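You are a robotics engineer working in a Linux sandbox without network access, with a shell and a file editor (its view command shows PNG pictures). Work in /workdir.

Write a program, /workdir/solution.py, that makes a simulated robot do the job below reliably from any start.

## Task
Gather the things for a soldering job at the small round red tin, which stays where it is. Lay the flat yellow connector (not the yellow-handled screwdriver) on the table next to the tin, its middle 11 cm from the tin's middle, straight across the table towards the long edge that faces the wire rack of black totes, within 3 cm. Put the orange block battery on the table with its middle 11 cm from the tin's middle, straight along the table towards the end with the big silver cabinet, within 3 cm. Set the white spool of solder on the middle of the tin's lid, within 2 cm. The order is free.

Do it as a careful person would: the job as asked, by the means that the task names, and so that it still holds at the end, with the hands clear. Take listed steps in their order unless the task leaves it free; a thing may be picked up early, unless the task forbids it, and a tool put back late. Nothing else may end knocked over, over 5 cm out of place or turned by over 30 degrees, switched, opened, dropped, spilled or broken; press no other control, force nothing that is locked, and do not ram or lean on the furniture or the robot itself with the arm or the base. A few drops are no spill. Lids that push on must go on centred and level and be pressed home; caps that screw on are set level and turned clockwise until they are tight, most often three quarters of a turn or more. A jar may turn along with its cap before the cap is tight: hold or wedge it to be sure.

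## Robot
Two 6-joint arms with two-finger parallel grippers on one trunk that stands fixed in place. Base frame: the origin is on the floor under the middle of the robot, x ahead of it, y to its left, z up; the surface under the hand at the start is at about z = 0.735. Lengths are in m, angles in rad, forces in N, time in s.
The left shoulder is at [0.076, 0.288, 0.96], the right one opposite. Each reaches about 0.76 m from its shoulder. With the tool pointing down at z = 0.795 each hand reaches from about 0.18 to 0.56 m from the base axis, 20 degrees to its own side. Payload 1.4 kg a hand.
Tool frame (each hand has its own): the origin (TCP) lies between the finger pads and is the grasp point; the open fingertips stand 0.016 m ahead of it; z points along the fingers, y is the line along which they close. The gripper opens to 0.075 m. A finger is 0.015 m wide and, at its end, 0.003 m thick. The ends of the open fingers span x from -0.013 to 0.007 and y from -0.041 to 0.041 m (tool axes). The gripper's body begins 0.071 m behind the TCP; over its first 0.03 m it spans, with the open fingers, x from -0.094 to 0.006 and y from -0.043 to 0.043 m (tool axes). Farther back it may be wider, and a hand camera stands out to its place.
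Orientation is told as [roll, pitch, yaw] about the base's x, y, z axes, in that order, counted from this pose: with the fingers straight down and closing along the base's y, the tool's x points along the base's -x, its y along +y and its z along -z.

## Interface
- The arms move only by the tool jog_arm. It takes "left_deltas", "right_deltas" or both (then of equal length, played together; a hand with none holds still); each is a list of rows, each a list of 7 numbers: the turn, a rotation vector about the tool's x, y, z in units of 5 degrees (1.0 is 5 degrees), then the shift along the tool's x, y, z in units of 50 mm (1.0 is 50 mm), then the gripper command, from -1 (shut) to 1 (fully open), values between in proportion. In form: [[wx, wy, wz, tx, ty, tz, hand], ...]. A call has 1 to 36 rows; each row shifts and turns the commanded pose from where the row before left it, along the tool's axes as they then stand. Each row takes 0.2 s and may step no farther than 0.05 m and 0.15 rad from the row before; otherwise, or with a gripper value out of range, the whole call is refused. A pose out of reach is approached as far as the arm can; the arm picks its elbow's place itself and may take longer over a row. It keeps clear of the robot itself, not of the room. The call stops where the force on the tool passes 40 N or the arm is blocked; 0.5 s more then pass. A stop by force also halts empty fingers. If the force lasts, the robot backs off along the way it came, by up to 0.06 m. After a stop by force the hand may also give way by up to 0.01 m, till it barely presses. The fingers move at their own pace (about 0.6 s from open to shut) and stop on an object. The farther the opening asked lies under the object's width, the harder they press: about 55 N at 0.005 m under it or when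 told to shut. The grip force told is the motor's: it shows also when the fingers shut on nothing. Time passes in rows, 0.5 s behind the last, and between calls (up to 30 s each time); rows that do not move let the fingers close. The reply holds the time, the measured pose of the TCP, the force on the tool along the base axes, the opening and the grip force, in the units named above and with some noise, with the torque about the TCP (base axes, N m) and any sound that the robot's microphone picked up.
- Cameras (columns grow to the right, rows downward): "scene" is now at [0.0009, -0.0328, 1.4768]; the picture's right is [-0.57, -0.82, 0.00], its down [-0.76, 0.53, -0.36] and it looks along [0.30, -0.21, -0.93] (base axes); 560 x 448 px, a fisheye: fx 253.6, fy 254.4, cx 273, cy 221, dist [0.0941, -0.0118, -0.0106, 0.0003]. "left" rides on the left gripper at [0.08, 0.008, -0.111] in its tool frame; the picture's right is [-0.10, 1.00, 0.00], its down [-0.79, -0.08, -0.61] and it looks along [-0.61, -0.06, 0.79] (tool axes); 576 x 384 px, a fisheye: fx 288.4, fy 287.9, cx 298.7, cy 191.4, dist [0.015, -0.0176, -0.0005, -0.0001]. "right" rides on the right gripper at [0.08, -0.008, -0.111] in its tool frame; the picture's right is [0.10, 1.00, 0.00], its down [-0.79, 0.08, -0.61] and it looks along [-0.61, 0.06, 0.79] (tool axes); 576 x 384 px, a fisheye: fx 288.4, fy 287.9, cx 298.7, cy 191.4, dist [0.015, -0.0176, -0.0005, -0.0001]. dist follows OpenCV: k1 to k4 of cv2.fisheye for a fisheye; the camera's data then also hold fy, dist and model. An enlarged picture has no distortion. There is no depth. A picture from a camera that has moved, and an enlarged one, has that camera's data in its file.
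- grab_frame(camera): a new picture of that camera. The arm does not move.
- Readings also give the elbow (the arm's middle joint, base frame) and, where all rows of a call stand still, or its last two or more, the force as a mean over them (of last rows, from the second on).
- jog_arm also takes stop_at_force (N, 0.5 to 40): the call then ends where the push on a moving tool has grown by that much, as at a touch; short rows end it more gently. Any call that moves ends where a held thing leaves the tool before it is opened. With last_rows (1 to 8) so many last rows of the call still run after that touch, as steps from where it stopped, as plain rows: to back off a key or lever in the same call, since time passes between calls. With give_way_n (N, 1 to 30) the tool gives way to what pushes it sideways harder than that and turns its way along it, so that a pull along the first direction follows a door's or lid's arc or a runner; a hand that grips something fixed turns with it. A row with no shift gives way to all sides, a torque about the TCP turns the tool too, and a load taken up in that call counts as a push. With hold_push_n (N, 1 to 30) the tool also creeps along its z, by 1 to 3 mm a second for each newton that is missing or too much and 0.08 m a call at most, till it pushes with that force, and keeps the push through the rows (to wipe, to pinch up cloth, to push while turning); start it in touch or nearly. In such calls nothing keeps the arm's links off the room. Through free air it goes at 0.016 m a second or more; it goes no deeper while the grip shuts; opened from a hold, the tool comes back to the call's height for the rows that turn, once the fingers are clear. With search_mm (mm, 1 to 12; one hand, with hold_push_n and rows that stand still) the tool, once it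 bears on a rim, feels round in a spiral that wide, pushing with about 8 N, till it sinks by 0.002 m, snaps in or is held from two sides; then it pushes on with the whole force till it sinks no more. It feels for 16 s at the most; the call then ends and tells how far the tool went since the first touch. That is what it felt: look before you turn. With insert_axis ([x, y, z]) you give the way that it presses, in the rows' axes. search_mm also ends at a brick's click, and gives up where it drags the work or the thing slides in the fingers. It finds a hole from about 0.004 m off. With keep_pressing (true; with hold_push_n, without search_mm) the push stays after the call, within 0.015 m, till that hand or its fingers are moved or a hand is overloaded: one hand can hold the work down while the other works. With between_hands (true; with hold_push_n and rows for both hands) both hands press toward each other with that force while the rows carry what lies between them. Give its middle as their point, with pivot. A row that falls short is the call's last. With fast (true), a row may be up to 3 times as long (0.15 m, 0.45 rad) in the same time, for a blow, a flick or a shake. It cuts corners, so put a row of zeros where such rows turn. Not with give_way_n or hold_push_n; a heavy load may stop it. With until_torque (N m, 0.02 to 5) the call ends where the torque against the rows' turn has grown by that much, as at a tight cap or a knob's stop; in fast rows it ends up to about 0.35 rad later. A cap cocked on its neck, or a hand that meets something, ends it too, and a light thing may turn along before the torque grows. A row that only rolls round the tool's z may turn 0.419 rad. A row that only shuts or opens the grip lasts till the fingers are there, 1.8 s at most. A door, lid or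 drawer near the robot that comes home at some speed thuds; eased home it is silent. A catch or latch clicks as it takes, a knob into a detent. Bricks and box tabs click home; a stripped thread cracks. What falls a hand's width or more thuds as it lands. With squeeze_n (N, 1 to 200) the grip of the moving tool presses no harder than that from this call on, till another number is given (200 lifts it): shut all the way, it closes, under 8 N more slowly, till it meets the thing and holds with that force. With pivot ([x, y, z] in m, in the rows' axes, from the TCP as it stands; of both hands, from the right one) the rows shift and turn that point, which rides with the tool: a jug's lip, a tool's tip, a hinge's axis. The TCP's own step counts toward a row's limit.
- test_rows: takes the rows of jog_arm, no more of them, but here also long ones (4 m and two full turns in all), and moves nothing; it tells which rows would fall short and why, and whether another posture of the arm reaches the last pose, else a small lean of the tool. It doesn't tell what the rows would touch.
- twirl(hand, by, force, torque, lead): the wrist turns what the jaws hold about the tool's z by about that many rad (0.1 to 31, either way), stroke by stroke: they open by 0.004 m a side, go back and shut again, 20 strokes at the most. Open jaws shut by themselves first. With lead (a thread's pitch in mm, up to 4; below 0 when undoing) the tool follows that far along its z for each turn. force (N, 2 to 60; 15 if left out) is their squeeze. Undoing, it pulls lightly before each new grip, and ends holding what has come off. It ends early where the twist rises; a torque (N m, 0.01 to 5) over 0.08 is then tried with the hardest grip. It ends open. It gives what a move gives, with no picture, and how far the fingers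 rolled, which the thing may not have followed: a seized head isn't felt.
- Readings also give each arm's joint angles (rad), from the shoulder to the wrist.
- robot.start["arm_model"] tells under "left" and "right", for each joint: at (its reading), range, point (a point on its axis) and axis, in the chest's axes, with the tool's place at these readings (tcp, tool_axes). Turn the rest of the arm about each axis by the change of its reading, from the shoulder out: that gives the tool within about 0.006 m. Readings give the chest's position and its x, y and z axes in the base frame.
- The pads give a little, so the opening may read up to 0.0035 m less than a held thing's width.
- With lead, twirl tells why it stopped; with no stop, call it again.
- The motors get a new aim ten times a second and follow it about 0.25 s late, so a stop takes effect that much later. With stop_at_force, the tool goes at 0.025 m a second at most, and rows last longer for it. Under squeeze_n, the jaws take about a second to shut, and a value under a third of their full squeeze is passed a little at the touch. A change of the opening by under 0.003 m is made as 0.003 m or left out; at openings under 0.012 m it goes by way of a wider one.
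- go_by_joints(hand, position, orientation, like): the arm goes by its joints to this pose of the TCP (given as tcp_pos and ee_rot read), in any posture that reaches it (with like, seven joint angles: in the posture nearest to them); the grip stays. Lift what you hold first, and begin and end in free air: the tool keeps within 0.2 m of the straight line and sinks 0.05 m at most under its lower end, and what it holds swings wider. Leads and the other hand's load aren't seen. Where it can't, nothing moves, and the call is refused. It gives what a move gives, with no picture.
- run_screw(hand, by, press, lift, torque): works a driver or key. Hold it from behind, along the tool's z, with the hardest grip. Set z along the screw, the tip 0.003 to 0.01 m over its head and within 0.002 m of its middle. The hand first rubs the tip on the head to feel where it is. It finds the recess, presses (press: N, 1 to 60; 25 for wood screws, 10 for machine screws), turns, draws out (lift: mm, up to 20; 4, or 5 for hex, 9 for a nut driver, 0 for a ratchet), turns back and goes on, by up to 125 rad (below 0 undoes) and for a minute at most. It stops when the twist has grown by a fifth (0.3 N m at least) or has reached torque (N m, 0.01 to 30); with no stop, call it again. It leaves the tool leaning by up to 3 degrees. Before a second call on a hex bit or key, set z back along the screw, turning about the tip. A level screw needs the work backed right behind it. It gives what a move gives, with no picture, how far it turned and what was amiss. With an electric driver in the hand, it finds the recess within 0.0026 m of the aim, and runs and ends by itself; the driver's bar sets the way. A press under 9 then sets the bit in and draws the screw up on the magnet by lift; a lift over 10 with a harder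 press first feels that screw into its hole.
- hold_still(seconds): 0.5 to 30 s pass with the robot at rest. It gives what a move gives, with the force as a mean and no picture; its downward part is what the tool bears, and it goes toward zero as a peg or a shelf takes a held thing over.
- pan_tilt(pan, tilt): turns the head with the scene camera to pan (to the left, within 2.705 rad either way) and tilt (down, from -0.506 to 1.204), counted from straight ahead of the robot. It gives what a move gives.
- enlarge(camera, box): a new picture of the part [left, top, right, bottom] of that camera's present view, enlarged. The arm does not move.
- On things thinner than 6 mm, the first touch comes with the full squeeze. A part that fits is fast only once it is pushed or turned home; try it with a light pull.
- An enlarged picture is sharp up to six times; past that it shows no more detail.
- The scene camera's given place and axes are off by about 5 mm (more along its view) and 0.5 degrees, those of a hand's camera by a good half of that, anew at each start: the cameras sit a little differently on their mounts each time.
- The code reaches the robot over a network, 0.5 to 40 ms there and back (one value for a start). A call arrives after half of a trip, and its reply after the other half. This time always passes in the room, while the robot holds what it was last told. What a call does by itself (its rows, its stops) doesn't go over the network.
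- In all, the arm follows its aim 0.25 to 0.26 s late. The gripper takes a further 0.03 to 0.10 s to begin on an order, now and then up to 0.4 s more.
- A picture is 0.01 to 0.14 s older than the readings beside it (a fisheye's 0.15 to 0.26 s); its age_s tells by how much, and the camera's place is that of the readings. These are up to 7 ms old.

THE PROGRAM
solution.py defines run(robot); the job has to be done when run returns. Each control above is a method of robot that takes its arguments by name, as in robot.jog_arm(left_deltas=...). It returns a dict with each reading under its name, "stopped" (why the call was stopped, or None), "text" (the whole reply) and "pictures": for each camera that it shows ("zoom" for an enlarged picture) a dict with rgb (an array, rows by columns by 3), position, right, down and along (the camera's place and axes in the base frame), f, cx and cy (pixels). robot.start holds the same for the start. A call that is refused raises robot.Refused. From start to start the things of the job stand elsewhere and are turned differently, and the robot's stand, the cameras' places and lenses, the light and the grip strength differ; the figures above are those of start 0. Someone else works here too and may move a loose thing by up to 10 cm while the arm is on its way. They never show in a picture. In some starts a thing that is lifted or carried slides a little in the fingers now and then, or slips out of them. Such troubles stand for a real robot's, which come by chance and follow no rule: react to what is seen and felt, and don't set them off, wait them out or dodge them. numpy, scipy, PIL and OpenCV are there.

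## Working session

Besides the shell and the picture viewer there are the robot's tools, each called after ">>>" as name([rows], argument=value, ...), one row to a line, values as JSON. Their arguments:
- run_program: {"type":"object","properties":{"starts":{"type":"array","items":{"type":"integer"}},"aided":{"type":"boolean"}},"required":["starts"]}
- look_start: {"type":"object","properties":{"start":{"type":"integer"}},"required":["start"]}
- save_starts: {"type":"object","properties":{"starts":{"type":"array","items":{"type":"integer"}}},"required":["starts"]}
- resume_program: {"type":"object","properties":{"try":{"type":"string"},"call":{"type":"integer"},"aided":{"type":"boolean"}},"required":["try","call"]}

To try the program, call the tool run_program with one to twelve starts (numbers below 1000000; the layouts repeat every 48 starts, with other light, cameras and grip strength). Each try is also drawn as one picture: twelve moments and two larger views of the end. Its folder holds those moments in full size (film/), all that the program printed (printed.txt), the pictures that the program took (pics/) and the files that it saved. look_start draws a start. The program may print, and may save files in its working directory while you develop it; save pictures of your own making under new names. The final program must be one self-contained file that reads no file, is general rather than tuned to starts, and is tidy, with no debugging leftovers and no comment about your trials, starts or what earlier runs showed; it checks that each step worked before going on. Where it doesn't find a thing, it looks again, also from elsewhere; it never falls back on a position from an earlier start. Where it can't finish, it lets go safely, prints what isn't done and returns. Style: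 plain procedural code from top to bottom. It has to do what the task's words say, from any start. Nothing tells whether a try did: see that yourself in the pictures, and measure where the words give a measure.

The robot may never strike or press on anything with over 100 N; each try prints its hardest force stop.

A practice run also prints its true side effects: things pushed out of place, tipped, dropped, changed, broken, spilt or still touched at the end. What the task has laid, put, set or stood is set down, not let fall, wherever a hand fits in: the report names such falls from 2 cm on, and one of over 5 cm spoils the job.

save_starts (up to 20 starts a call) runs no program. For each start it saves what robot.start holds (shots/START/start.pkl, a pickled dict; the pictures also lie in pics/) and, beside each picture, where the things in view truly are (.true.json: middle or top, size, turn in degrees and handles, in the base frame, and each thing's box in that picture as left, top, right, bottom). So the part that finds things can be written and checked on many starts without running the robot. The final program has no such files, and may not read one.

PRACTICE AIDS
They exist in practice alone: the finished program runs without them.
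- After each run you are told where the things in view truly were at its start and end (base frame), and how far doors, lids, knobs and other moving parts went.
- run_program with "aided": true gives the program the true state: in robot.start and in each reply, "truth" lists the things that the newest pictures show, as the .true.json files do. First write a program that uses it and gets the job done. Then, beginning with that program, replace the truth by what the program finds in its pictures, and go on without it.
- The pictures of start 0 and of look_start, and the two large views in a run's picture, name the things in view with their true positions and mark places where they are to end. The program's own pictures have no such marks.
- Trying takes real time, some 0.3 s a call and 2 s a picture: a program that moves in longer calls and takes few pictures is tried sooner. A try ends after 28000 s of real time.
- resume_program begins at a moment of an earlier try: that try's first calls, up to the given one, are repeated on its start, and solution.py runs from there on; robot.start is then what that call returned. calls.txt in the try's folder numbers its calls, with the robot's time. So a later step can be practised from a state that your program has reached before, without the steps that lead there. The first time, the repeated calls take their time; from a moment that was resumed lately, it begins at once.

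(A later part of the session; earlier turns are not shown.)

```bash
cd /workdir && wc -l src/*.py && cat build.py && cat src/a_head.py src/b_vision.py
```

```text
  261 src/a_head.py
  296 src/b_vision.py
  167 src/c_motion.py
  278 src/d_survey.py
  186 src/e_plan.py
  309 src/f_job.py
  131 src/z_dev.py
 1628 total
import glob,sys,re
mode=sys.argv[1] if len(sys.argv)>1 else 'dev'
src=''.join(open(f).read() for f in sorted(glob.glob('/workdir/src/[a-y]_*.py')))
if mode=='final':
    src=''.join(l for l in src.splitlines(True) if not l.rstrip().endswith('#dev'))
else:
    for f in sys.argv[2:]: src+='\n\n'+open(f).read()
    src+=open('/workdir/src/z_dev.py').read()
compile(src,'solution.py','exec')
open('/workdir/solution.py','w').write(src); print(len(src.splitlines()),'lines')
"""Gather a connector, a battery and a spool of solder at the red tin.

The head camera finds the things, the table's edge, the rack and the height of
the clutter. Each thing is then moved by the grip that keeps the most room
round the hand; the hand's camera corrects the arm's readings on the way, and
the head camera checks the result. Lengths are in m and angles in rad.
"""
from contextlib import suppress
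from itertools import product
from types import SimpleNamespace

import cv2
import numpy as np
from scipy import ndimage, signal
from scipy.spatial.transform import Rotation

TABLE = 0.735
BESIDE_TIN = 0.11
UP = np.array([0.0, 0.0, 1.0])
DEGREE = np.pi / 180


# ---------------------------------------------------------------- geometry

def turned(axis, angle):
    """Rotation matrices about a base axis, for one angle or an array of them."""
    angle = np.asarray(angle, float)
    vectors = angle.reshape(-1, 1) * np.eye(3)["xyz".index(axis)]
    return Rotation.from_rotvec(vectors).as_matrix().reshape(angle.shape + (3, 3))


def matrix(vector):
    return Rotation.from_rotvec(vector).as_matrix()


def vector(rotation):
    return Rotation.from_matrix(rotation).as_rotvec()


def level(angle):
    """Level unit vectors at these bearings."""
    return np.stack([np.cos(angle), np.sin(angle), 0 * np.asarray(angle)], -1)


def bearing_of(way):
    return np.arctan2(way[..., 1], way[..., 0])


def length(way):
    return np.linalg.norm(way, axis=-1)


def apart(a, b):
    """Level distance between points."""
    return length((a - b)[..., :2])


def carried(pose, points):
    """Points given in the frame of a pose, or of several, in the base frame."""
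    position, axes = pose
    return position[..., None, :] + points @ np.swapaxes(axes, -1, -2)


def corners(size):
    return np.array(list(product((-0.5, 0.5), repeat=3))) * np.asarray(size)


def ring(radius, height):
    return radius * level(np.arange(32) * np.pi / 16) + height * UP


def block(size, rounding, height=0.0):
    """Points on a box with rounded edges."""
    ways = np.array(list(product((0, 1), repeat=3))[1:], float)
    ways /= np.linalg.norm(ways, axis=1, keepdims=True)
    eighth = np.array(size) / 2 - rounding + rounding * ways
    return (corners(2)[:, None] * eighth).reshape(-1, 3) + height * UP


def picked(pose, index):
    return pose[0][index], pose[1][index]


def box_distance(points, middle, axes, size):
    beyond = np.abs((points - middle) @ axes) - np.asarray(size) / 2
    return length(np.maximum(beyond, 0)) + np.minimum(beyond.max(-1), 0)


# -------------------------------------------------------------- the things

SIZE = {"spool": np.array([0.058, 0.058, 0.031]),
        "tin": np.array([0.054, 0.054, 0.059]),
        "battery": np.array([0.026, 0.017, 0.048]),
        "connector": np.array([0.074, 0.026, 0.022])}
ROUND = ("tin", "spool")

# Convex parts whose rims bound the colour of each thing in a picture.
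PARTS = {"tin": [np.r_[ring(0.025, -0.0295), ring(0.025, 0.02)],
                 np.r_[ring(0.0267, 0.018), ring(0.0267, 0.0285), ring(0.026, 0.0295)]],
         "spool": [np.r_[ring(0.029, 0.0155), ring(0.029, 0.0135)],
                   np.r_[ring(0.029, -0.0155), ring(0.029, -0.0135)],
                   ring(0.009, 0.0155)],
         "battery": [block((0.0254, 0.0167, 0.0455), 0.0016, -0.00125),
                     block((0.0254, 0.0167, 0.002), 0.001, 0.0205)],
         "connector": [block(SIZE["connector"], 0.0045)]}

# The ways each thing can rest; the first is the proper one.
RESTS = {"tin": [np.eye(3)],
         "spool": [np.eye(3), turned("y", np.pi / 2)],
         "battery": [np.eye(3), turned("y", np.pi / 2), turned("y", np.pi / 2) @ turned("z", np.pi / 2)],
         "connector": [np.eye(3)]}


def new_thing(kind, middle, axes):
    return SimpleNamespace(kind=kind, middle=np.array(middle, float), axes=axes)


def extent(thing, way):
    """The thing's size along a direction."""
    own = np.abs(np.einsum("...i,...ij->...j", way, thing.axes))
    if thing.kind in ROUND:
        return SIZE[thing.kind][0] * length(own[..., :2]) + SIZE[thing.kind][2] * own[..., 2]
    return own @ SIZE[thing.kind]


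def upright(thing):
    return abs(thing.axes[2, 2]) > 0.9


def surface(thing):
    return np.concatenate(PARTS[thing.kind]) @ thing.axes.T + thing.middle


def thing_distance(points, thing):
    if thing.kind not in ROUND:
        return box_distance(points, thing.middle, thing.axes, SIZE[thing.kind])
    own = (points - thing.middle) @ thing.axes
    flat = np.stack([np.hypot(own[..., 0], own[..., 1]), 0 * own[..., 1], own[..., 2]], -1)
    return box_distance(flat, 0, np.eye(3), SIZE[thing.kind])


# ------------------------------------------------------------------ the arms

SIDE = {"left": 1.0, "right": -1.0}
SHOULDER = {hand: np.array([0.06, 0.3 * side, 0.96]) for hand, side in SIDE.items()}
SHOULDER_OFFSET, UPPER_ARM, WRIST_LINK = 0.02, 0.264, 0.074
FOREARM, FOREARM_BEND = np.hypot(0.245, 0.06), np.arctan2(0.06, 0.245)
WRIST_TO_TCP = np.array([0.044, 0.0, 0.1663])
FINGERS_DOWN = np.diag([-1.0, 1.0, -1.0])
PARKED = np.array([0.0, -0.05, 0.0, 1.3, 0.0, np.pi / 2, 0.0])
INWARD = 0.4
LOWEST = np.array([-2.583, -1.536, -np.inf, 0.035, -1.536, 0.035, -2.059])
HIGHEST = np.array([3.019, 2.059, np.inf, 3.054, 1.536, 3.107, 2.059])
WIDEST = 0.075

# The plate that carries the arms, and the shoulders on it: middle and size.
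PLATE = (np.array([0.04, 0.0, 0.878]), np.array([0.22, 0.82, 0.03]))
BODY = [PLATE] + [(place - 0.01 * UP, np.array([0.1, 0.1, 0.11])) for place in SHOULDER.values()]


def joints_for(hand, position, axes):
    """Joint angles for TCP poses, and how much reach each leaves to spare."""
    side = SIDE[hand]
    across, along = axes[..., 0], axes[..., 2]
    wrist = position - axes @ WRIST_TO_TCP - SHOULDER[hand]
    bearing = bearing_of(wrist)
    outward = level(bearing)
    pitch = np.arctan2(-along[..., 2], (along * outward).sum(-1))
    swing = np.arcsin(np.clip((along * np.cross(UP, outward)).sum(-1), -1, 1))
    out = np.hypot(wrist[..., 0], wrist[..., 1]) - SHOULDER_OFFSET - WRIST_LINK * np.cos(pitch)
    up = wrist[..., 2] + WRIST_LINK * np.sin(pitch)
    span = np.hypot(out, up)
    elbow = np.arccos(np.clip((span ** 2 - UPPER_ARM ** 2 - FOREARM ** 2) / (2 * UPPER_ARM * FOREARM), -1, 1))
    lean = np.arctan2(out, up) - np.arctan2(FOREARM * np.sin(elbow), UPPER_ARM + FOREARM * np.cos(elbow))
    unrolled = -np.sin(pitch)[..., None] * outward - np.cos(pitch)[..., None] * UP
    roll = np.arctan2((np.cross(unrolled, across) * along).sum(-1), (unrolled * across).sum(-1))
    wrist_pitch = pitch - lean - elbow - FOREARM_BEND + np.pi / 2
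    joints = [-side * bearing, lean, 0 * lean, elbow + FOREARM_BEND, wrist_pitch, np.pi / 2 + side * swing, -side * roll]
    return np.stack(joints, -1), UPPER_ARM + FOREARM - span


def pose_for(hand, joints):
    """TCP poses for joint angles, and points along the arm from the shoulder to the wrist."""
    side = SIDE[hand]
    outward = level(-side * joints[..., 0])

    def dipped(angle):
        return np.cos(angle)[..., None] * outward - np.sin(angle)[..., None] * UP

    forearm_pitch = joints[..., 1] + joints[..., 3] - np.pi / 2
    pitch = forearm_pitch + joints[..., 4]
    shoulder = SHOULDER[hand] + SHOULDER_OFFSET * outward
    elbow = shoulder + UPPER_ARM * dipped(joints[..., 1] - np.pi / 2)
    forearm_end = elbow + FOREARM * dipped(forearm_pitch - FOREARM_BEND)
    wrist = forearm_end + WRIST_LINK * dipped(pitch)
    swing, roll = side * (joints[..., 5:6] - np.pi / 2), -side * joints[..., 6:7]
    along = np.cos(swing) * dipped(pitch) + np.sin(swing) * np.cross(UP, outward)
    unrolled = dipped(pitch + np.pi / 2)
    across = np.cos(roll) * unrolled + np.sin(roll) * np.cross(along, unrolled)
    axes = np.stack([across, np.cross(along, across), along], -1)
    links = [shoulder + part * (elbow - shoulder) for part in (0.4, 0.7, 1.0)]
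    links += [elbow + part * (forearm_end - elbow) for part in (0.25, 0.5, 0.75, 1.0)]
    links += [wrist, wrist - 0.05 * unrolled]
    return wrist + axes @ WRIST_TO_TCP, axes, np.stack(links, -2)


def tool_axes(heading, tilt, bank=0.0):
    """Fingers tilted from straight down toward a heading, their closing line banked."""
    return turned("z", heading) @ turned("x", bank) @ turned("y", -np.asarray(tilt)) @ FINGERS_DOWN


def within_reach(hand, position, axes):
    """The poses, drawn in toward the shoulder where the elbow would have to straighten."""
    for _ in range(4):
        joints, spare = joints_for(hand, position, axes)
        position = position + np.minimum(spare - 0.002, 0)[..., None] * level(-SIDE[hand] * joints[..., 0])
    return position, axes


def joint_path(hand, *stations):
    """TCP poses along straight lines between sets of joint angles."""
    legs = [np.linspace(start, end, int(np.abs(end - start).max() / 0.06) + 2)[1:]
            for start, end in zip(stations, stations[1:])]
    return pose_for(hand, np.concatenate(legs))[:2]


def straight_path(hand, start, end, pace):
    """TCP poses on the straight way to an end, spaced by the pace, and closer where a joint has far to turn."""
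    twist = vector(start[1].T @ end[1])
    parts = np.linspace(0, 1, 201)[:, None]
    way = start[0] + parts * (end[0] - start[0]), start[1] @ matrix(parts * twist)
    turning = np.abs(np.diff(joints_for(hand, *way)[0], axis=0)).max(1)
    effort = np.maximum(max(length(end[0] - start[0]), length(twist) / 3, 1e-6) / 200, turning / 5).cumsum()
    marks = np.linspace(0, effort[-1], int(effort[-1] / pace) + 2)[1:]
    return picked(way, 1 + np.searchsorted(effort, marks).clip(0, 199))


def finger_points(opening, side):
    """Points on one finger, in the tool frame."""
    # From the tip back: z, the x of the slanted edge, and the thickness.
    sections = np.array([(0.016, -0.005, 0.003), (0.004, -0.014, 0.006), (-0.01, -0.024, 0.01), (-0.025, -0.035, 0.015),
                         (-0.04, -0.047, 0.02), (-0.056, -0.062, 0.027), (-0.066, -0.09, 0.031)])
    sections = np.r_[sections, (sections[:4] + sections[1:5]) / 2]
    shut = np.array([[x, side * y, z] for z, back, thick in sections
                     for x in (0.005, back / 2, back) for y in (0.0, thick)])
    return shut + np.multiply.outer(opening, [0, side / 2, 0])[..., None, :]


def both_fingers(opening):
    return np.concatenate([finger_points(opening, side) for side in (1, -1)], -2)


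def hand_points(hand):
    """Points on the gripper's body and on its camera, in the tool frame."""
    lens = np.array([0.08, 0.008 * SIDE[hand], -0.111])
    look = turned("y", -0.657)
    cube = np.array(list(product((-0.012, 0, 0.012), (-0.013, 0, 0.013), (-0.027, -0.003)))) @ look.T + lens
    stalk = [[x, lens[1] * x / lens[0] + y, -0.114] for x in (0.015, 0.035, 0.055, 0.07) for y in (-0.005, 0.005)]
    rail = list(product(np.linspace(-0.094, 0.006, 6), np.linspace(-0.045, 0.045, 5), [-0.071]))
    behind = list(product((-0.094, -0.044, 0.006), (-0.045, 0, 0.045), [-0.1]))
    return np.r_[cube, stalk, rail, behind]


# ------------------------------------------------------------------ pictures

def to_pixels(camera, points):
    offset = np.asarray(points, float) - camera["position"]
    x, y, z = offset @ camera["right"], offset @ camera["down"], offset @ camera["along"]
    if camera.get("model") == "fisheye":
        radius = np.hypot(x, y) + 1e-12
        angle = np.minimum(np.arctan2(radius, z), 1.5)
        scale = angle * np.polyval([*camera["dist"][::-1], 1], angle ** 2) / radius
    else:
        scale = 1 / np.maximum(z, 1e-3)
    return np.stack([camera["cx"] + camera["f"] * x * scale,
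                     camera["cy"] + camera.get("fy", camera["f"]) * y * scale], -1)


def to_rays(camera, pixels):
    pixels = np.asarray(pixels, float)
    x = (pixels[..., 0] - camera["cx"]) / camera["f"]
    y = (pixels[..., 1] - camera["cy"]) / camera.get("fy", camera["f"])
    z = np.ones_like(x)
    if camera.get("model") == "fisheye":
        radius = angle = np.hypot(x, y) + 1e-12
        for _ in range(10):
            angle = radius / np.polyval([*camera["dist"][::-1], 1], angle ** 2)
        x, y, z = x * np.sin(angle) / radius, y * np.sin(angle) / radius, np.cos(angle)
    rays = np.stack([x, y, z], -1) @ np.array([camera["right"], camera["down"], camera["along"]])
    return rays / np.linalg.norm(rays, axis=-1, keepdims=True)


def at_height(eye, rays, height):
    """Where rays from the eye come down to a height."""
    return eye + rays * (height - eye[2]) / np.minimum(rays[..., 2:], -1e-3)


def in_view(camera, points, border=2):
    pixels = to_pixels(camera, points)
    ahead = (points - camera["position"]) @ camera["along"]
    inside = (pixels >= border) & (pixels < np.array(camera["rgb"].shape[1::-1]) - border - 1)
    return inside.all(-1) & (ahead > 0.5 * length(points - camera["position"]))


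def pixel_rays(camera):
    return to_rays(camera, np.stack(np.indices(camera["rgb"].shape[:2])[::-1], -1))


def moved_camera(camera, shift, turn, pivot):
    """The camera turned about a pivot and shifted."""
    axes = {name: turn @ camera[name] for name in ("right", "down", "along")}
    return {**camera, **axes, "position": pivot + shift + turn @ (camera["position"] - pivot)}


def top_view(views, middle, bearing, pixel, count):
    """What a camera in the place of these views would show of the table, looking straight down.

    Later views cover earlier ones. The picture's right lies along the bearing.
    """
    eye, right, down = views[0]["position"], level(bearing), level(bearing - np.pi / 2)
    top = {"position": eye, "right": right, "down": down, "along": -UP, "f": (eye[2] - TABLE) / pixel,
           "cx": count / 2 - (middle - eye) @ right / pixel, "cy": count / 2 - (middle - eye) @ down / pixel,
           "rgb": np.zeros((count, count, 3), np.uint8), "seen": np.zeros((count, count), bool)}
    top["spots"] = at_height(eye, pixel_rays(top), TABLE)
    for view in views:
        inside = in_view(view, top["spots"])
        pixels = to_pixels(view, top["spots"]).astype(np.float32)
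        top["rgb"][inside] = cv2.remap(view["rgb"], pixels, None, cv2.INTER_CUBIC)[inside]
        top["seen"] |= inside
    return top


def grown(mask, pixels):
    """The mask grown by so many pixels, or shrunk if they are negative."""
    if pixels < 0:
        return ~grown(~mask, -pixels)
    return cv2.distanceTransform((~mask).astype(np.uint8), cv2.DIST_L2, 5) <= pixels


def share(mask, region):
    """The part of a region that a mask covers."""
    return (mask & region).sum() / max(region.sum(), 1)


def silhouette(camera, parts):
    """Mask of the pixels of an undistorted picture that these convex parts cover."""
    mask = np.zeros(camera["rgb"].shape[:2], np.uint8)
    for points in parts:
        ahead = points[(points - camera["position"]) @ camera["along"] > 0.01]
        if len(ahead) > 2:
            cv2.fillConvexPoly(mask, cv2.convexHull(to_pixels(camera, ahead).round().astype(np.int32)), 1)
    return mask > 0


def shape_of(thing):
    return [part @ thing.axes.T + thing.middle for part in PARTS[thing.kind]]


def hue_strength_value(rgb):
    hsv = cv2.cvtColor(cv2.GaussianBlur(rgb.astype(np.float32) / 255, (0, 0), 0.7), cv2.COLOR_RGB2HSV)
    return (hsv[..., 0] + 180) % 360 - 180, hsv[..., 1], hsv[..., 2]


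def colour_masks(rgb, kind):
    """Masks of the thing's colour. Glare and shade call for several levels."""
    hue, strength, value = hue_strength_value(rgb)
    if kind == "tin":
        return [(hue > -16) & (hue < 6.5) & (strength > 0.38) & (value > 0.1)]
    if kind == "battery":
        return [(hue >= 6.5) & (hue < 26) & (strength > 0.48) & (value > 0.1)]
    if kind == "connector":
        yellow = (hue > 43) & (hue < 75) & (strength > 0.38) & (value > 0.25)
        return [yellow, yellow | (hue > 52) & (hue < 75) & (strength > 0.1) & (value > 0.75)]
    grey = strength < 0.22
    white = np.percentile(value * grey, 99.5)
    return [grey & (value > part * white) for part in (0.9, 0.8, 0.7, 0.6, 0.5)]


def with_black_cap(rgb, orange, hidden):
    """Masks of the battery as a whole; from straight above, its cap is all that shows."""
    value = hue_strength_value(rgb)[2]
    darks = [(value < part * np.median(value[~hidden])) & ~hidden for part in (0.4, 0.6) if not hidden.all()]
    return [ndimage.binary_fill_holes(grown(grown(orange | dark, 2), -2)) for dark in darks]


def snapped(camera, mask):
    """The mask grown or shrunk a little, so that it just covers the edge that the picture shows there."""
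    if mask.all() or not mask.any():
        return mask
    reach = int(0.03 * camera["f"])
    beyond = (ndimage.distance_transform_edt(~mask) - ndimage.distance_transform_edt(mask)).round()
    steepness = ndimage.gaussian_gradient_magnitude(np.log(camera["rgb"].mean(-1) + 10), 2)
    shifts = np.unique(beyond[np.abs(beyond) < reach])
    return beyond < shifts[np.argmax(ndimage.median(steepness, beyond, shifts))] + 4


def patches(mask, least):
    """The connected patches of a mask that have at least so many pixels, as masks."""
    count, labels, stats, _ = cv2.connectedComponentsWithStats(mask.astype(np.uint8))
    return [labels == i for i in range(1, count) if stats[i, cv2.CC_STAT_AREA] >= least]


def middle_pixel(patch):
    return np.argwhere(patch).mean(0)[::-1]


def rim_pixels(rgb, patch, holes, hidden):
    """Points on the edge round a patch, without those where a shadow or something else cuts it off."""
    rims = cv2.findContours(patch.astype(np.uint8), cv2.RETR_LIST if holes else cv2.RETR_EXTERNAL,
                            cv2.CHAIN_APPROX_NONE)[0]
    pixels = np.concatenate(rims)[:, 0]
    inner = ((pixels > 3) & (pixels < np.array(patch.shape[::-1]) - 4)).all(1)
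    pixels = pixels[inner & ~grown(hidden, 2)[pixels[:, 1], pixels[:, 0]]]
    pixels = pixels[::max(1, len(pixels) // 100)]
    soft = cv2.GaussianBlur(patch.astype(np.float32), (0, 0), 1.5)
    inward = np.stack([cv2.Sobel(soft, -1, 1, 0), cv2.Sobel(soft, -1, 0, 1)], -1)[pixels[:, 1], pixels[:, 0]]
    inward /= np.linalg.norm(inward, axis=1, keepdims=True) + 1e-9
    steps = np.linspace(-3, 3, 13)
    crossing = pixels[:, None] + steps[:, None] * inward[:, None]
    colours = np.array([ndimage.map_coordinates(plane, crossing.T[::-1], float, order=1) for plane in rgb.transpose(2, 0, 1)])
    change = (np.diff(colours, axis=1) ** 2).sum(0) ** 2 + 1e-9
    pixels = pixels + ((steps[1:] - 0.25) @ change / change.sum(0))[:, None] * inward
    contrast = length((colours[:, -1] - colours[:, 0]).T)
    return pixels[contrast > 8]


def outlines(camera, kind, near, within, hidden):
    """Patches of the thing's colour and of about its size near a place, with their rims as rays."""
    distance = np.linalg.norm(near - camera["position"])
    pixel = distance * ((near - camera["position"]) @ camera["along"] / distance) ** 1.5 / camera["f"]
    size = np.sort(SIZE[kind])
    found, masks = [], [("colour", mask) for mask in colour_masks(camera["rgb"], kind)]
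    if kind == "battery":
        masks += [("whole", mask) for mask in with_black_cap(camera["rgb"], masks[0][1], hidden)]
    for shows, mask in masks:
        mask = cv2.morphologyEx(mask.astype(np.uint8), cv2.MORPH_OPEN, np.ones((3, 3), np.uint8))
        for patch in patches(mask, 0.2 * size[0] * size[1] / pixel ** 2):
            close = length(camera["position"] + distance * to_rays(camera, middle_pixel(patch)) - near) < within
            new = all((patch ^ other.patch).sum() > 0.02 * patch.sum() for other in found)
            if close and new and patch.sum() * pixel ** 2 < 3 * size[1] * size[2]:
                rim = to_rays(camera, rim_pixels(camera["rgb"], patch, kind == "spool", hidden))
                found.append(SimpleNamespace(camera=camera, patch=patch, shows=shows, hidden=hidden, rim=rim))
    return [outline for outline in found if len(outline.rim) > 20]


def edge_outlines(camera, thing, hidden):
    """The sharp edges round where a thing should be, as one outline; they last where a shadow greys its white."""
    near = grown(silhouette(camera, shape_of(thing)), 0.08 * camera["f"])
    edges = (cv2.Canny(cv2.GaussianBlur(camera["rgb"], (0, 0), 1.5), 8, 24, L2gradient=True) > 0) & near & ~hidden
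    rim = to_rays(camera, np.argwhere(edges)[::6, ::-1])
    return [SimpleNamespace(camera=camera, patch=edges, shows="edges", hidden=hidden, rim=rim)] * (len(rim) > 20)


# --------------------------------------------------- fitting shapes to rims

def rim_gaps(eye, rim, thing):
    """For each outline that the thing shows, how far outside of it each ray passes."""
    ahead = thing.middle - eye
    distance = np.linalg.norm(ahead)
    across = np.cross(ahead, [0.31, 0.83, 0.46])
    view = np.stack([across, np.cross(ahead, across), ahead], 1)
    view /= np.linalg.norm(view, axis=0)
    seen = rim @ view
    seen = distance * seen[:, :2] / seen[:, 2:]
    gaps = []
    for part in PARTS[thing.kind]:
        points = (part @ thing.axes.T + ahead) @ view
        points = distance * points[:, :2] / np.maximum(points[:, 2:], 1e-3)
        hull = points[cv2.convexHull((1000 * points).astype(np.float32), returnPoints=False)[:, 0]]
        normals = (np.roll(hull, -1, 0) - hull)[:, ::-1] * [1, -1]
        normals /= np.linalg.norm(normals, axis=1, keepdims=True) + 1e-12
        gaps.append((seen @ normals.T - (hull * normals).sum(1)).max(1))
    if thing.kind in ROUND:
        joint, facing = np.minimum(*gaps[:2]), gaps[int(ahead @ thing.axes[:, 2] > 0)]
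        gaps = [joint] if thing.kind == "tin" else [joint, facing, gaps[2]]
    return np.array(gaps)


def best_fit(gaps_for, spread, start=None, scales=(0.008, 0.003, 0.001, 0.0005)):
    """The values, expected within their spread of zero, that lay the outlines on the rims.

    gaps_for(values) gives a list of rim_gaps. Rays that fit no outline count less and less.
    """
    spread = np.array(spread, float)
    values = np.zeros(len(spread)) if start is None else np.array(start, float)
    for scale in np.repeat(scales, 4):
        parts = [np.abs(gaps).argmin(0) for gaps in gaps_for(values)]

        def misses(trial):
            return np.concatenate([gaps[part, np.arange(len(part))] for gaps, part in zip(gaps_for(trial), parts)])

        miss = misses(values)
        slopes = np.array([misses(values + step) - miss for step in 1e-4 * np.eye(len(values))]) / 1e-4
        weighted = slopes * 0.3 * scale ** 2 / (scale ** 2 + 0.5 * miss ** 2) ** 2
        values = values - np.linalg.solve(weighted @ slopes.T + np.diag(spread ** -2),
                                          weighted @ miss + values / spread ** 2)
    return values


def expected_patch(outline, thing):
    """The mask that a thing would give in the place of an outline's patch."""
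    camera, parts = outline.camera, shape_of(thing)
    expected = whole = silhouette(camera, parts[:2])
    above = (camera["position"] - thing.middle) @ thing.axes[:, 2]
    if thing.kind == "spool":
        expected = silhouette(camera, [parts[int(above < 0)]]) & ~silhouette(camera, parts[2:])
    elif thing.kind == "battery" and outline.shows == "colour" and above > SIZE["battery"][2] / 2:
        expected = whole & ~silhouette(camera, parts[1:])
    if outline.shows == "edges":
        return (whole & ~grown(whole, -1)) | (expected & ~grown(expected, -1))
    return expected


def match(outline, thing, strictness=2.0):
    """From 0 to 1: how well a thing explains an outline. The strictness tells how much a missing part counts."""
    covered = share(grown(outline.patch, 3), expected_patch(outline, thing) & ~outline.hidden)
    if outline.shows == "edges":
        return covered ** 2
    fitting = (np.abs(rim_gaps(outline.camera["position"], outline.rim, thing)).min(0) < 0.0012).mean()
    inside = share(grown(silhouette(outline.camera, shape_of(thing)), 2), outline.patch)
    return fitting * inside * covered ** strictness


def likeliest_ray(outline, thing):
    """The ray to the thing's middle if it is moved across the picture to where it best overlaps the patch."""
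    weights = np.where(grown(outline.patch, 2), 1, np.where(outline.hidden, 0, -0.5))[::3, ::3]
    overlap = signal.correlate(weights, 1.0 * expected_patch(outline, thing)[::3, ::3], method="fft")
    shift = np.array(np.unravel_index(overlap.argmax(), overlap.shape)) - weights.shape + 1
    return to_rays(outline.camera, to_pixels(outline.camera, thing.middle) + 3 * shift[::-1])


def shifted(thing, values):
    """The thing slid along the table by two values and turned by the third."""
    return new_thing(thing.kind, thing.middle + [values[0], values[1], 0], turned("z", values[2]) @ thing.axes)


def resting_fit(outline, kind, ground):
    """The thing at rest on a level ground that best explains an outline, and how well it does."""
    eye = outline.camera["position"]
    best = (0.0, None)
    for rest in RESTS[kind]:
        thing = new_thing(kind, np.zeros(3), rest)
        height = ground + extent(thing, UP) / 2
        thing.middle = at_height(eye, to_rays(outline.camera, middle_pixel(outline.patch)), height)
        count = 1 if kind in ROUND and upright(thing) else 4 if upright(thing) else 8
        for angle in np.arange(count) * np.pi / 4:
            first = shifted(thing, [0, 0, angle])
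            first.middle = at_height(eye, likeliest_ray(outline, first), height)
            values = best_fit(lambda trial: [rim_gaps(eye, outline.rim, shifted(first, trial))], [0.03, 0.03, 1],
                              scales=(0.004, 0.002, 0.001, 0.0005))
            fitted = shifted(first, values)
            score = match(outline, fitted) - (0 if upright(thing) else 0.12)
            if score > best[0]:
                best = (score, fitted)
        if best[0] > 0.85:
            break
    return best
```

```bash
cd /workdir && cat src/c_motion.py src/d_survey.py
```

```text
# ------------------------------------------------------------ moving the arms
#
# A pose is a position and a matrix of axes. "Read" poses are what the robot
# tells; "true" poses include the error that the hand's camera has shown.

class Setback(Exception):
    """A step did not work out."""


def new_cell(robot):
    """Everything that is known about the robot and the table."""
    cell = SimpleNamespace(robot=robot, readings=robot.start, things={}, clutter=None, home_pan=0.0,
                           toward_rack=None, failed=[],
                           opening={hand: WIDEST for hand in SIDE},
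                           error={hand: (np.zeros(3), np.eye(3)) for hand in SIDE})
    cell.command = {hand: read_pose(cell, hand) for hand in SIDE}
    return cell


def read_pose(cell, hand, readings=None):
    readings = readings or cell.readings
    turn = Rotation.from_euler("xyz", readings[hand + "_ee_rot"]).as_matrix()
    return np.array(readings[hand + "_tcp_pos"], float), turn @ FINGERS_DOWN


def true_pose(cell, hand):
    (position, axes), (shift, turn) = read_pose(cell, hand), cell.error[hand]
    return position + shift, turn @ axes


def as_read(cell, hand, pose):
    shift, turn = cell.error[hand]
    return pose[0] - shift, turn.T @ pose[1]


def joints_at(cell, hand, pose):
    return joints_for(hand, *as_read(cell, hand, pose))[0]


def reachable(cell, hand, pose):
    """True poses as near to these as the reach allows."""
    return within_reach(hand, *as_read(cell, hand, pose))[0] + cell.error[hand][0], pose[1]


def raised(cell, hand, pose, rise):
    return reachable(cell, hand, (pose[0] + rise * UP, pose[1]))


def backed(cell, hand, pose, back):
    """True poses drawn back along the fingers, and swung toward upright about the TCP's place the farther they are."""
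    along = pose[1][..., 2]
    axes = matrix(np.cross(UP, along) * back / 0.3) @ pose[1]
    return reachable(cell, hand, (pose[0] - back * axes[..., 2], axes))


def grip_width(cell, hand):
    return cell.readings[hand + "_grip_width"]


def go_to(cell, hand, pose):
    """Go by the joints to a read pose. This also settles where the command stands."""
    orientation = Rotation.from_matrix(pose[1] @ FINGERS_DOWN).as_euler("xyz")
    cell.command[hand] = pose
    with suppress(cell.robot.Refused):
        cell.readings = cell.robot.go_by_joints(hand=hand, position=pose[0].tolist(), orientation=orientation.tolist(),
                                                like=joints_for(hand, *pose)[0].tolist())


def jog(cell, hand, poses, pace):
    """Lead the command through read poses, by the pace a row at most, and check that the hand follows."""
    position, axes = cell.command[hand]
    rows, stopped = [], None
    for pose in poses:
        for goal, goal_axes in zip(*straight_path(hand, (position, axes), pose, pace)):
            row = [*(vector(axes.T @ goal_axes) / (5 * DEGREE)), *((goal - position) @ axes / 0.05),
                   2 * cell.opening[hand] / WIDEST - 1]
            rows.append([float(value) for value in row])
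            position, axes = goal, goal_axes
    while rows and not stopped:
        cell.readings = cell.robot.jog_arm(**{hand + "_deltas": rows[:36]})
        rows, stopped = rows[36:], cell.readings["stopped"]
    cell.command[hand] = position, axes
    if stopped or length(position - read_pose(cell, hand)[0]) > 0.025:
        say('STOP', hand, stopped, cell.readings[hand + "_force"], (position - read_pose(cell, hand)[0]) * 1000)  #dev
        go_to(cell, hand, read_pose(cell, hand))
        raise Setback(stopped or f"the {hand} hand did not follow")


def set_opening(cell, hand, opening):
    cell.opening[hand] = float(np.clip(opening, 0, WIDEST))
    jog(cell, hand, [cell.command[hand]], 0.01)


def travel(cell, hand, stations, pace=0.045):
    """Move through free air by way of these sets of joint angles."""
    jog(cell, hand, zip(*joint_path(hand, joints_for(hand, *cell.command[hand])[0], *stations)), pace)


def way_in(cell, hand, pose):
    """Joint angles from the parked arm to a pose: first round, then down."""
    joints = joints_at(cell, hand, pose)
    return [np.r_[joints[0], PARKED[1:]], joints]


def miss_of(cell, hand, goal):
    position, axes = true_pose(cell, hand)
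    return length(goal[0] - position) + 0.06 * length(vector(goal[1] @ axes.T))


def ease(cell, hand, goal, within):
    """Go gently to a true pose, moving the command on by what friction leaves of the way."""
    for _ in range(8):
        say('   ease', (true_pose(cell, hand)[0] - goal[0]) * 1000, vector(true_pose(cell, hand)[1] @ goal[1].T) / DEGREE, 'lead', (cell.command[hand][0] - read_pose(cell, hand)[0]) * 1000, cell.readings[hand + "_force"], level=2)  #dev
        if miss_of(cell, hand, goal) < within:
            return
        (position, axes), (aim, aim_axes) = true_pose(cell, hand), cell.command[hand]
        jog(cell, hand, [within_reach(hand, aim + goal[0] - position, goal[1] @ axes.T @ aim_axes)], 0.006)
    if miss_of(cell, hand, goal) > within + 0.005:
        raise Setback(f"the {hand} hand did not get to its place")


def lift(cell, hand, rise, pace=0.012):
    """Raise the hand straight up; at the end of its reach it is drawn in, at that of a joint it tilts."""
    position, axes = cell.command[hand]
    rises = np.linspace(0, rise, int(rise / 0.025) + 2)[1:, None] * UP
    joints = joints_for(hand, *within_reach(hand, position + rises, axes))[0]
    jog(cell, hand, zip(*pose_for(hand, joints.clip(LOWEST + 0.02, HIGHEST - 0.02))[:2]), pace)


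def sink(cell, hand, depth):
    """Go down in short steps till the hand stops following. Tells whether it did within this depth.

    The joints are soft, so a touch shows far sooner in the hand's place than in the force.
    """
    heights = []
    for _ in range(int(depth / 0.002)):
        position, axes = cell.command[hand]
        jog(cell, hand, [within_reach(hand, position - 0.002 * UP, axes)], 0.004)
        heights.append(read_pose(cell, hand)[0][2])
        say('   down', true_pose(cell, hand)[0] * 1000, 'lead', (cell.command[hand][0] - read_pose(cell, hand)[0]) * 1000, cell.readings[hand + "_force"], level=2)  #dev
        under_way = heights[0] - heights[-1] > 0.005 or heights[-1] - position[2] > 0.01
        if under_way and len(heights) > 2 and heights[-3] - heights[-1] < 0.001:
            jog(cell, hand, [(position + 0.001 * UP, axes)], 0.004)
            return True
    return False


def swing_in(cell, hand):
    """Swing the hand level toward the robot's middle, away from tall things that may stand beside or over it."""
    position, axes = cell.command[hand]
    offset = position - SHOULDER[hand]
    angle = -SIDE[hand] * max(SIDE[hand] * bearing_of(offset) + INWARD, 0)
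    with suppress(Setback):
        jog(cell, hand, [(SHOULDER[hand] + turn @ offset, axes) for turn in turned("z", np.linspace(0, angle, 8))], 0.02)


def park(cell, hand):
    """Take the arm up and to its side, out of the head camera's way."""
    for _ in range(3):
        with suppress(Setback):
            lift(cell, hand, max(1.12 - cell.command[hand][0][2], 0), 0.04)
            travel(cell, hand, [np.r_[joints_for(hand, *cell.command[hand])[0][0], PARKED[1:]], PARKED])
            break
    go_to(cell, hand, pose_for(hand, PARKED)[:2])
    cell.error[hand] = np.zeros(3), np.eye(3)


# ------------------------------------------------------- finding the things

HEAD_TILT = 0.85
STEREO_PAN = 1.2
VOXEL, GRID, TALLEST = 0.005, 260, 0.27


def head_view(cell, pan, tilt=HEAD_TILT):
    cell.readings = cell.robot.pan_tilt(pan=float(np.clip(pan, -2.7, 2.7)), tilt=tilt)
    return cell.robot.grab_frame(camera="scene")["pictures"]["scene"]


def hand_camera(cell, hand):
    """The hand's camera as it truly stands now, with its picture from the start."""
    (first, first_axes), (position, axes) = read_pose(cell, hand, cell.robot.start), true_pose(cell, hand)
    return moved_camera(cell.robot.start["pictures"][hand], position - first, axes @ first_axes.T, first)


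def truly_placed(cell, name, picture):
    if name == "scene":
        return picture
    return moved_camera(picture, *cell.error[name], read_pose(cell, name)[0])


def enlarged(cell, name, camera, point, radius):
    """A new picture of what lies within a radius of a point."""
    size = np.array(camera["rgb"].shape[1::-1])
    half = np.clip(camera["f"] * radius / length(point - camera["position"]), 46, 150)
    middle = np.clip(to_pixels(camera, point), half, size - half)
    box = [int(edge) for edge in (*(middle - half), *(middle + half))]
    return truly_placed(cell, name, cell.robot.enlarge(camera=name, box=box)["pictures"]["zoom"])


def behind_plate(camera):
    middle, size = PLATE
    return silhouette(camera, [middle + size * np.array(list(product(*[np.linspace(-0.5, 0.5, 30)] * 2, [0.5])))])


def behind_arms(cell, camera):
    parts = [corners(size) + middle for middle, size in BODY[1:]]
    for hand in SIDE:
        pose = true_pose(cell, hand)
        fingers = [carried(pose, finger_points(grip_width(cell, hand), side)) for side in (1, -1)]
        if length(camera["position"] - pose[0]) < 0.16:
            rail = carried(pose, corners([0.1, 0.09, 0.01]) + [-0.044, 0, -0.073])
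            parts += fingers + [rail]
        else:
            links = np.r_[[SHOULDER[hand]], pose_for(hand, joints_at(cell, hand, pose))[2]]
            ball = block([0.08] * 3, 0.04)
            parts += [np.r_[start + ball, end + ball] for start, end in zip(links, links[1:])]
            parts.append(np.concatenate(fingers + [carried(pose, hand_points(hand))]))
    return grown(silhouette(camera, parts), int(0.014 * camera["f"]))


def behind_robot(cell, camera):
    """Mask of the pixels that the robot may cover."""
    return behind_arms(cell, camera) | grown(behind_plate(camera), int(0.014 * camera["f"]))


def hidden_pixels(cell, camera, kind, place):
    """Mask of the pixels where the robot, another thing or the clutter may hide this place."""
    eye = camera["position"]
    parts = [part for thing in cell.things.values() for part in shape_of(thing)
             if thing.kind != kind and length(thing.middle - eye) < length(place - eye)]
    if cell.clutter:
        tops = cell.clutter.tops
        tops = tops[(apart(tops, eye) < apart(place, eye) - 0.02) & (apart(tops, place) < 0.2)]
        parts += [corners([VOXEL, VOXEL, top[2] - TABLE]) + top - (top[2] - TABLE) / 2 * UP for top in tops]
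    return (behind_arms(cell, camera) | snapped(camera, behind_plate(camera))
            | grown(silhouette(camera, parts), int(0.003 * camera["f"])))


def hints(cell, view, kind):
    """Places within reach where a view shows a patch of the thing's colour, the likeliest first."""
    top = top_view([view], np.array([0.3, 0.0, TABLE]), 0.0, 0.0025, 800)
    reachable = np.minimum(*(apart(top["spots"], place) for place in SHOULDER.values())) < 0.9
    free = top["seen"] & reachable & ~grown(behind_robot(cell, top), -3)
    expected = np.prod(np.sort(SIZE[kind])[1:]) / 0.0025 ** 2
    masks = colour_masks(top["rgb"] * free[..., None], kind)
    likeness, found, places = np.mean(masks, axis=0), [], []
    for mask in masks:
        for patch in patches(grown(grown(mask, -1), 1), 0.06 * expected):
            standing_out = likeness[patch].mean() - likeness[grown(patch, 6) & ~grown(patch, 2)].mean()
            found.append((0.15 * abs(np.log(patch.sum() / expected)) - standing_out, tuple(middle_pixel(patch))))
    for _, pixel in sorted(found):
        place = at_height(top["position"], to_rays(top, pixel), TABLE + 0.02)
        if all(apart(place, other) > 0.04 for other in places):
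            places.append(place)
    return places[:12]


def find(cell, name, view, kind):
    """Look for a thing in a view, first where it was last. Tells whether it was found."""
    if kind == "tin" and "spool" in cell.things and cell.things["spool"].middle[2] > TABLE + SIZE["tin"][2]:
        return True  # The spool rests on it and hides it.
    last = [cell.things[kind].middle] if kind in cell.things else []
    best, best_score = None, 0.58
    for place in last + hints(cell, view, kind):
        if best_score > 0.8 or not in_view(view, place):
            continue
        close = enlarged(cell, name, view, place, 0.1)
        for outline in outlines(close, kind, place, 0.08, hidden_pixels(cell, close, kind, place)):
            fits = [resting_fit(outline, kind, TABLE)]
            if kind == "spool" and "tin" in cell.things:
                score, thing = resting_fit(outline, kind, TABLE + SIZE["tin"][2])
                if thing and apart(thing.middle, cell.things["tin"].middle) < 0.035:
                    fits.append((score, thing))
            for score, thing in fits:
                if score > best_score:
                    best, best_score = thing, score
    say('find', name, kind, best and describe(cell, best), round(best_score, 2), level=1 if best else 0)  #dev
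    if best:
        cell.things[kind] = best
    return best is not None


def survey(cell, kinds):
    """Find these things with the head from several sides, then with the hands. Tells which are missing."""
    missing = list(kinds)
    for pan in cell.home_pan, -0.8, 0.8:
        if missing:
            view = head_view(cell, pan)
            missing = [kind for kind in missing if not find(cell, "scene", view, kind)]
    for hand, turn in product(SIDE, (-1.2, 1.2)):
        if missing:
            bearing = -SIDE[hand] * INWARD
            pose = SHOULDER[hand] + 0.26 * level(bearing) + 0.02 * UP, tool_axes(bearing + turn, 0.0)
            travel(cell, hand, way_in(cell, hand, pose))
            view = cell.robot.grab_frame(camera=hand)["pictures"][hand]
            missing = [kind for kind in missing if not find(cell, hand, view, kind)]
            park(cell, hand)
    for kind in missing:
        cell.things.pop(kind, None)
    return missing


# ----------------------------------------------- the table and its clutter

def bare_table(top, free, tin):
    """Mask of the pixels of a top view that show the bare table: its colour, and no edges."""
    pixel = (top["position"][2] - TABLE) / top["f"]
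    shades = cv2.GaussianBlur(np.log(top["rgb"] + np.float32(8)), (0, 0), 1.2)
    shades -= np.median(shades[free & (apart(top["spots"], tin.middle) < 0.25)], axis=0)
    light = shades.mean(-1)
    like = free & (np.abs(shades - light[..., None]).max(-1) < 0.09) & (light > -0.55) & (light < 0.7)
    like &= ndimage.gaussian_gradient_magnitude(light, 1.0) < 0.03
    inner = grown(like, -int(0.007 / pixel))
    return like & grown(np.any(patches(inner, (0.12 / pixel) ** 2), axis=0), int(0.008 / pixel))


def across_table(cell):
    """The bearing square to the table's long edges, one way or the other."""
    tin = cell.things["tin"]
    top = top_view([head_view(cell, bearing_of(tin.middle))], tin.middle, 0.0, 0.003, 600)
    free = top["seen"] & ~behind_robot(cell, top)
    whole = ndimage.binary_fill_holes(bare_table(top, free, tin))
    edge = top["spots"][whole & ~grown(whole, -1) & grown(free, -4)]
    bearings = np.arange(720) * np.pi / 720
    lines = ((edge - tin.middle) @ level(bearings).T / 0.002 + 1000).astype(int)
    votes = [np.convolve(np.bincount(line), [1, 2, 2, 1]).max() for line in lines.T]
    show('edge', top["rgb"], whole & ~grown(whole, -1) & grown(free, -4), ~free)  #dev
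    return bearings[np.argmax(votes)]


def find_rack(cell):
    """The way across the table toward the rack: the side with the totes' yellow lids."""
    across = across_table(cell)
    for tilt in 0.45, 0.15:
        lids = []
        for bearing in across, across - np.pi:
            view = head_view(cell, bearing, tilt)
            hue, strength, value = hue_strength_value(view["rgb"])
            yellow = (hue > 45) & (hue < 70) & (strength > 0.5) & (value > 0.3)
            lids.append((yellow & (pixel_rays(view) @ level(bearing) > 0.75)).sum())
        say('rack', np.round(across / DEGREE, 1), lids)  #dev
        if max(lids) > 100 + 3 * min(lids):
            return level(across - np.pi * np.argmax(lids))
    raise Setback("the rack of totes was not found")


def aligned(top, other, bare):
    """The other top view's picture, laid onto this one by the grain of the bare table."""
    grains = []
    for rgb in top["rgb"], other["rgb"]:
        light = np.log(rgb.mean(-1, dtype=np.float32) + 20)
        grains.append(np.clip(cv2.GaussianBlur(light, (0, 0), 1.5) - cv2.GaussianBlur(light, (0, 0), 7), -0.02, 0.02))
    likeness = cv2.matchTemplate(np.pad(grains[1] * bare, 20), grains[0] * bare, cv2.TM_CCORR)
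    shift = np.array(cv2.minMaxLoc(likeness)[3]) - 20
    warp = np.c_[np.eye(2), shift].astype(np.float32)
    stop = cv2.TERM_CRITERIA_COUNT | cv2.TERM_CRITERIA_EPS, 30, 1e-4
    try:
        warp = cv2.findTransformECC(*grains, warp.copy(), cv2.MOTION_AFFINE, stop, bare.astype(np.uint8), 1)[1]
    except cv2.error:
        print("The two views of the table are matched by a shift only.")
    say('warp', shift, warp.ravel(), level=1)  #dev
    return cv2.warpAffine(other["rgb"], warp, bare.shape[::-1], flags=cv2.INTER_CUBIC | cv2.WARP_INVERSE_MAP)


def stereo_heights(top, other, bare):
    """For each pixel of a top view, how high over the table the two views put it."""
    pair = [cv2.GaussianBlur(np.clip((np.log(rgb + np.float32(20)) - 3) * 95, 0, 255), (0, 0), 0.7).astype(np.uint8)
            for rgb in (top["rgb"], aligned(top, other, bare))]
    matcher = cv2.StereoSGBM_create(minDisparity=-4, numDisparities=32, blockSize=5, P1=200, P2=2400,
                                    mode=cv2.STEREO_SGBM_MODE_HH)
    depth = top["position"][2] - TABLE
    slip = cv2.medianBlur(np.maximum(matcher.compute(*pair), 0).astype(np.float32), 5) / 16 * depth / top["f"]
    return depth * slip / (apart(top["position"], other["position"]) + slip)


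def column_heights(top, feet, mask):
    """How tall a column on each foot could be without leaving a mask of the top view."""
    heights, standing = np.zeros(feet.shape[:2]), np.ones(feet.shape[:2], bool)
    for height in np.arange(0.002, TALLEST, 0.003):
        pixels = to_pixels(top, feet + height * UP).round().astype(int).clip(0, len(mask) - 1)
        standing &= mask[pixels[..., 1], pixels[..., 0]]
        heights[standing] = height
    return heights


def clutter_heights(cell, feet, top, other):
    """The clutter's height on each foot of a grid.

    Small things are measured by stereo. Large ones are too plain for that,
    and are taken to be as tall as they could be.
    """
    eye = top["position"]
    free = top["seen"] & other["seen"] & ~behind_robot(cell, top)
    bare = bare_table(top, free, cell.things["tin"])
    own = grown(silhouette(top, [part for thing in cell.things.values() for part in shape_of(thing)]), 7)
    if "connector" in cell.things:
        grey = hue_strength_value(top["rgb"])[1] < 0.25
        own &= ~(grey & grown(silhouette(top, shape_of(cell.things["connector"])), -2))

    edges = np.percentile(top["spots"][bare] @ cell.toward_rack, [0.1, 99.9])

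    def on_table(points):
        return np.abs(points @ cell.toward_rack - edges.mean()) < np.ptp(edges) / 2 - 0.015

    small = grown(~bare, -3) & free & ~own & on_table(top["spots"])
    rise = stereo_heights(top, other, grown(bare, -8))[small]
    points = eye + (top["spots"][small] - eye) * (1 - rise[:, None] / (eye[2] - TABLE))
    index = tuple(((points - feet[0, 0]) / VOXEL).round().astype(int)[:, :2].clip(0, GRID - 1).T)
    heights, support = np.zeros((2, GRID, GRID))
    np.maximum.at(heights, index, rise)
    np.add.at(support, index, 1)
    heights = np.minimum(heights * (support > 5), column_heights(top, feet, grown(~bare, 1)))
    heights = ndimage.median_filter(ndimage.grey_closing(heights, 3), 3)

    large = grown(grown(~bare & ~own, -45), 45)
    in_sight = (column_heights(top, feet, free) > 0) & on_table(feet)
    heights = np.maximum(heights, ndimage.grey_opening(column_heights(top, feet, large) * in_sight, 5))
    heights[heights < 0.008] = 0
    for thing in cell.things.values():
        heights[thing_distance(feet + (thing.middle[2] - TABLE) * UP, thing) < 0.006] = 0
    show('bare', top["rgb"], small, ~free)  #dev
    return heights


def map_clutter(cell):
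    """Measure what else stands on the table, and how far each point above the table is from it."""
    tin = cell.things["tin"].middle
    middle = np.mean([thing.middle for thing in cell.things.values()], axis=0)
    ahead = bearing_of(tin)
    tiles = [middle + 0.24 * level(ahead + (quarter + 0.5) * np.pi / 2) for quarter in range(4)]
    views = []
    for pan in cell.home_pan + np.copysign(STEREO_PAN, ahead - cell.home_pan), cell.home_pan:
        view = head_view(cell, pan)
        views.insert(0, [view] + [enlarged(cell, "scene", view, tile, 0.23) for tile in tiles])
    baseline = bearing_of(views[1][0]["position"] - views[0][0]["position"])
    offsets = (np.stack(np.indices((GRID, GRID)), -1) - GRID / 2) * VOXEL
    feet = np.dstack([tin[:2] + offsets, np.full((GRID, GRID), TABLE)])
    heights = clutter_heights(cell, feet, *(top_view(group, tin, baseline, 0.001, 1300) for group in views))
    solid = (np.arange(0, TALLEST + 0.05, VOXEL) < heights[..., None] + VOXEL / 2) & (heights[..., None] > 0)
    cell.clutter = SimpleNamespace(corner=feet[0, 0], tops=(feet + heights[..., None] * UP)[heights > 0],
                                   distance=ndimage.distance_transform_edt(~solid, VOXEL).astype(np.float32))
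    show_heights(heights)  #dev
```

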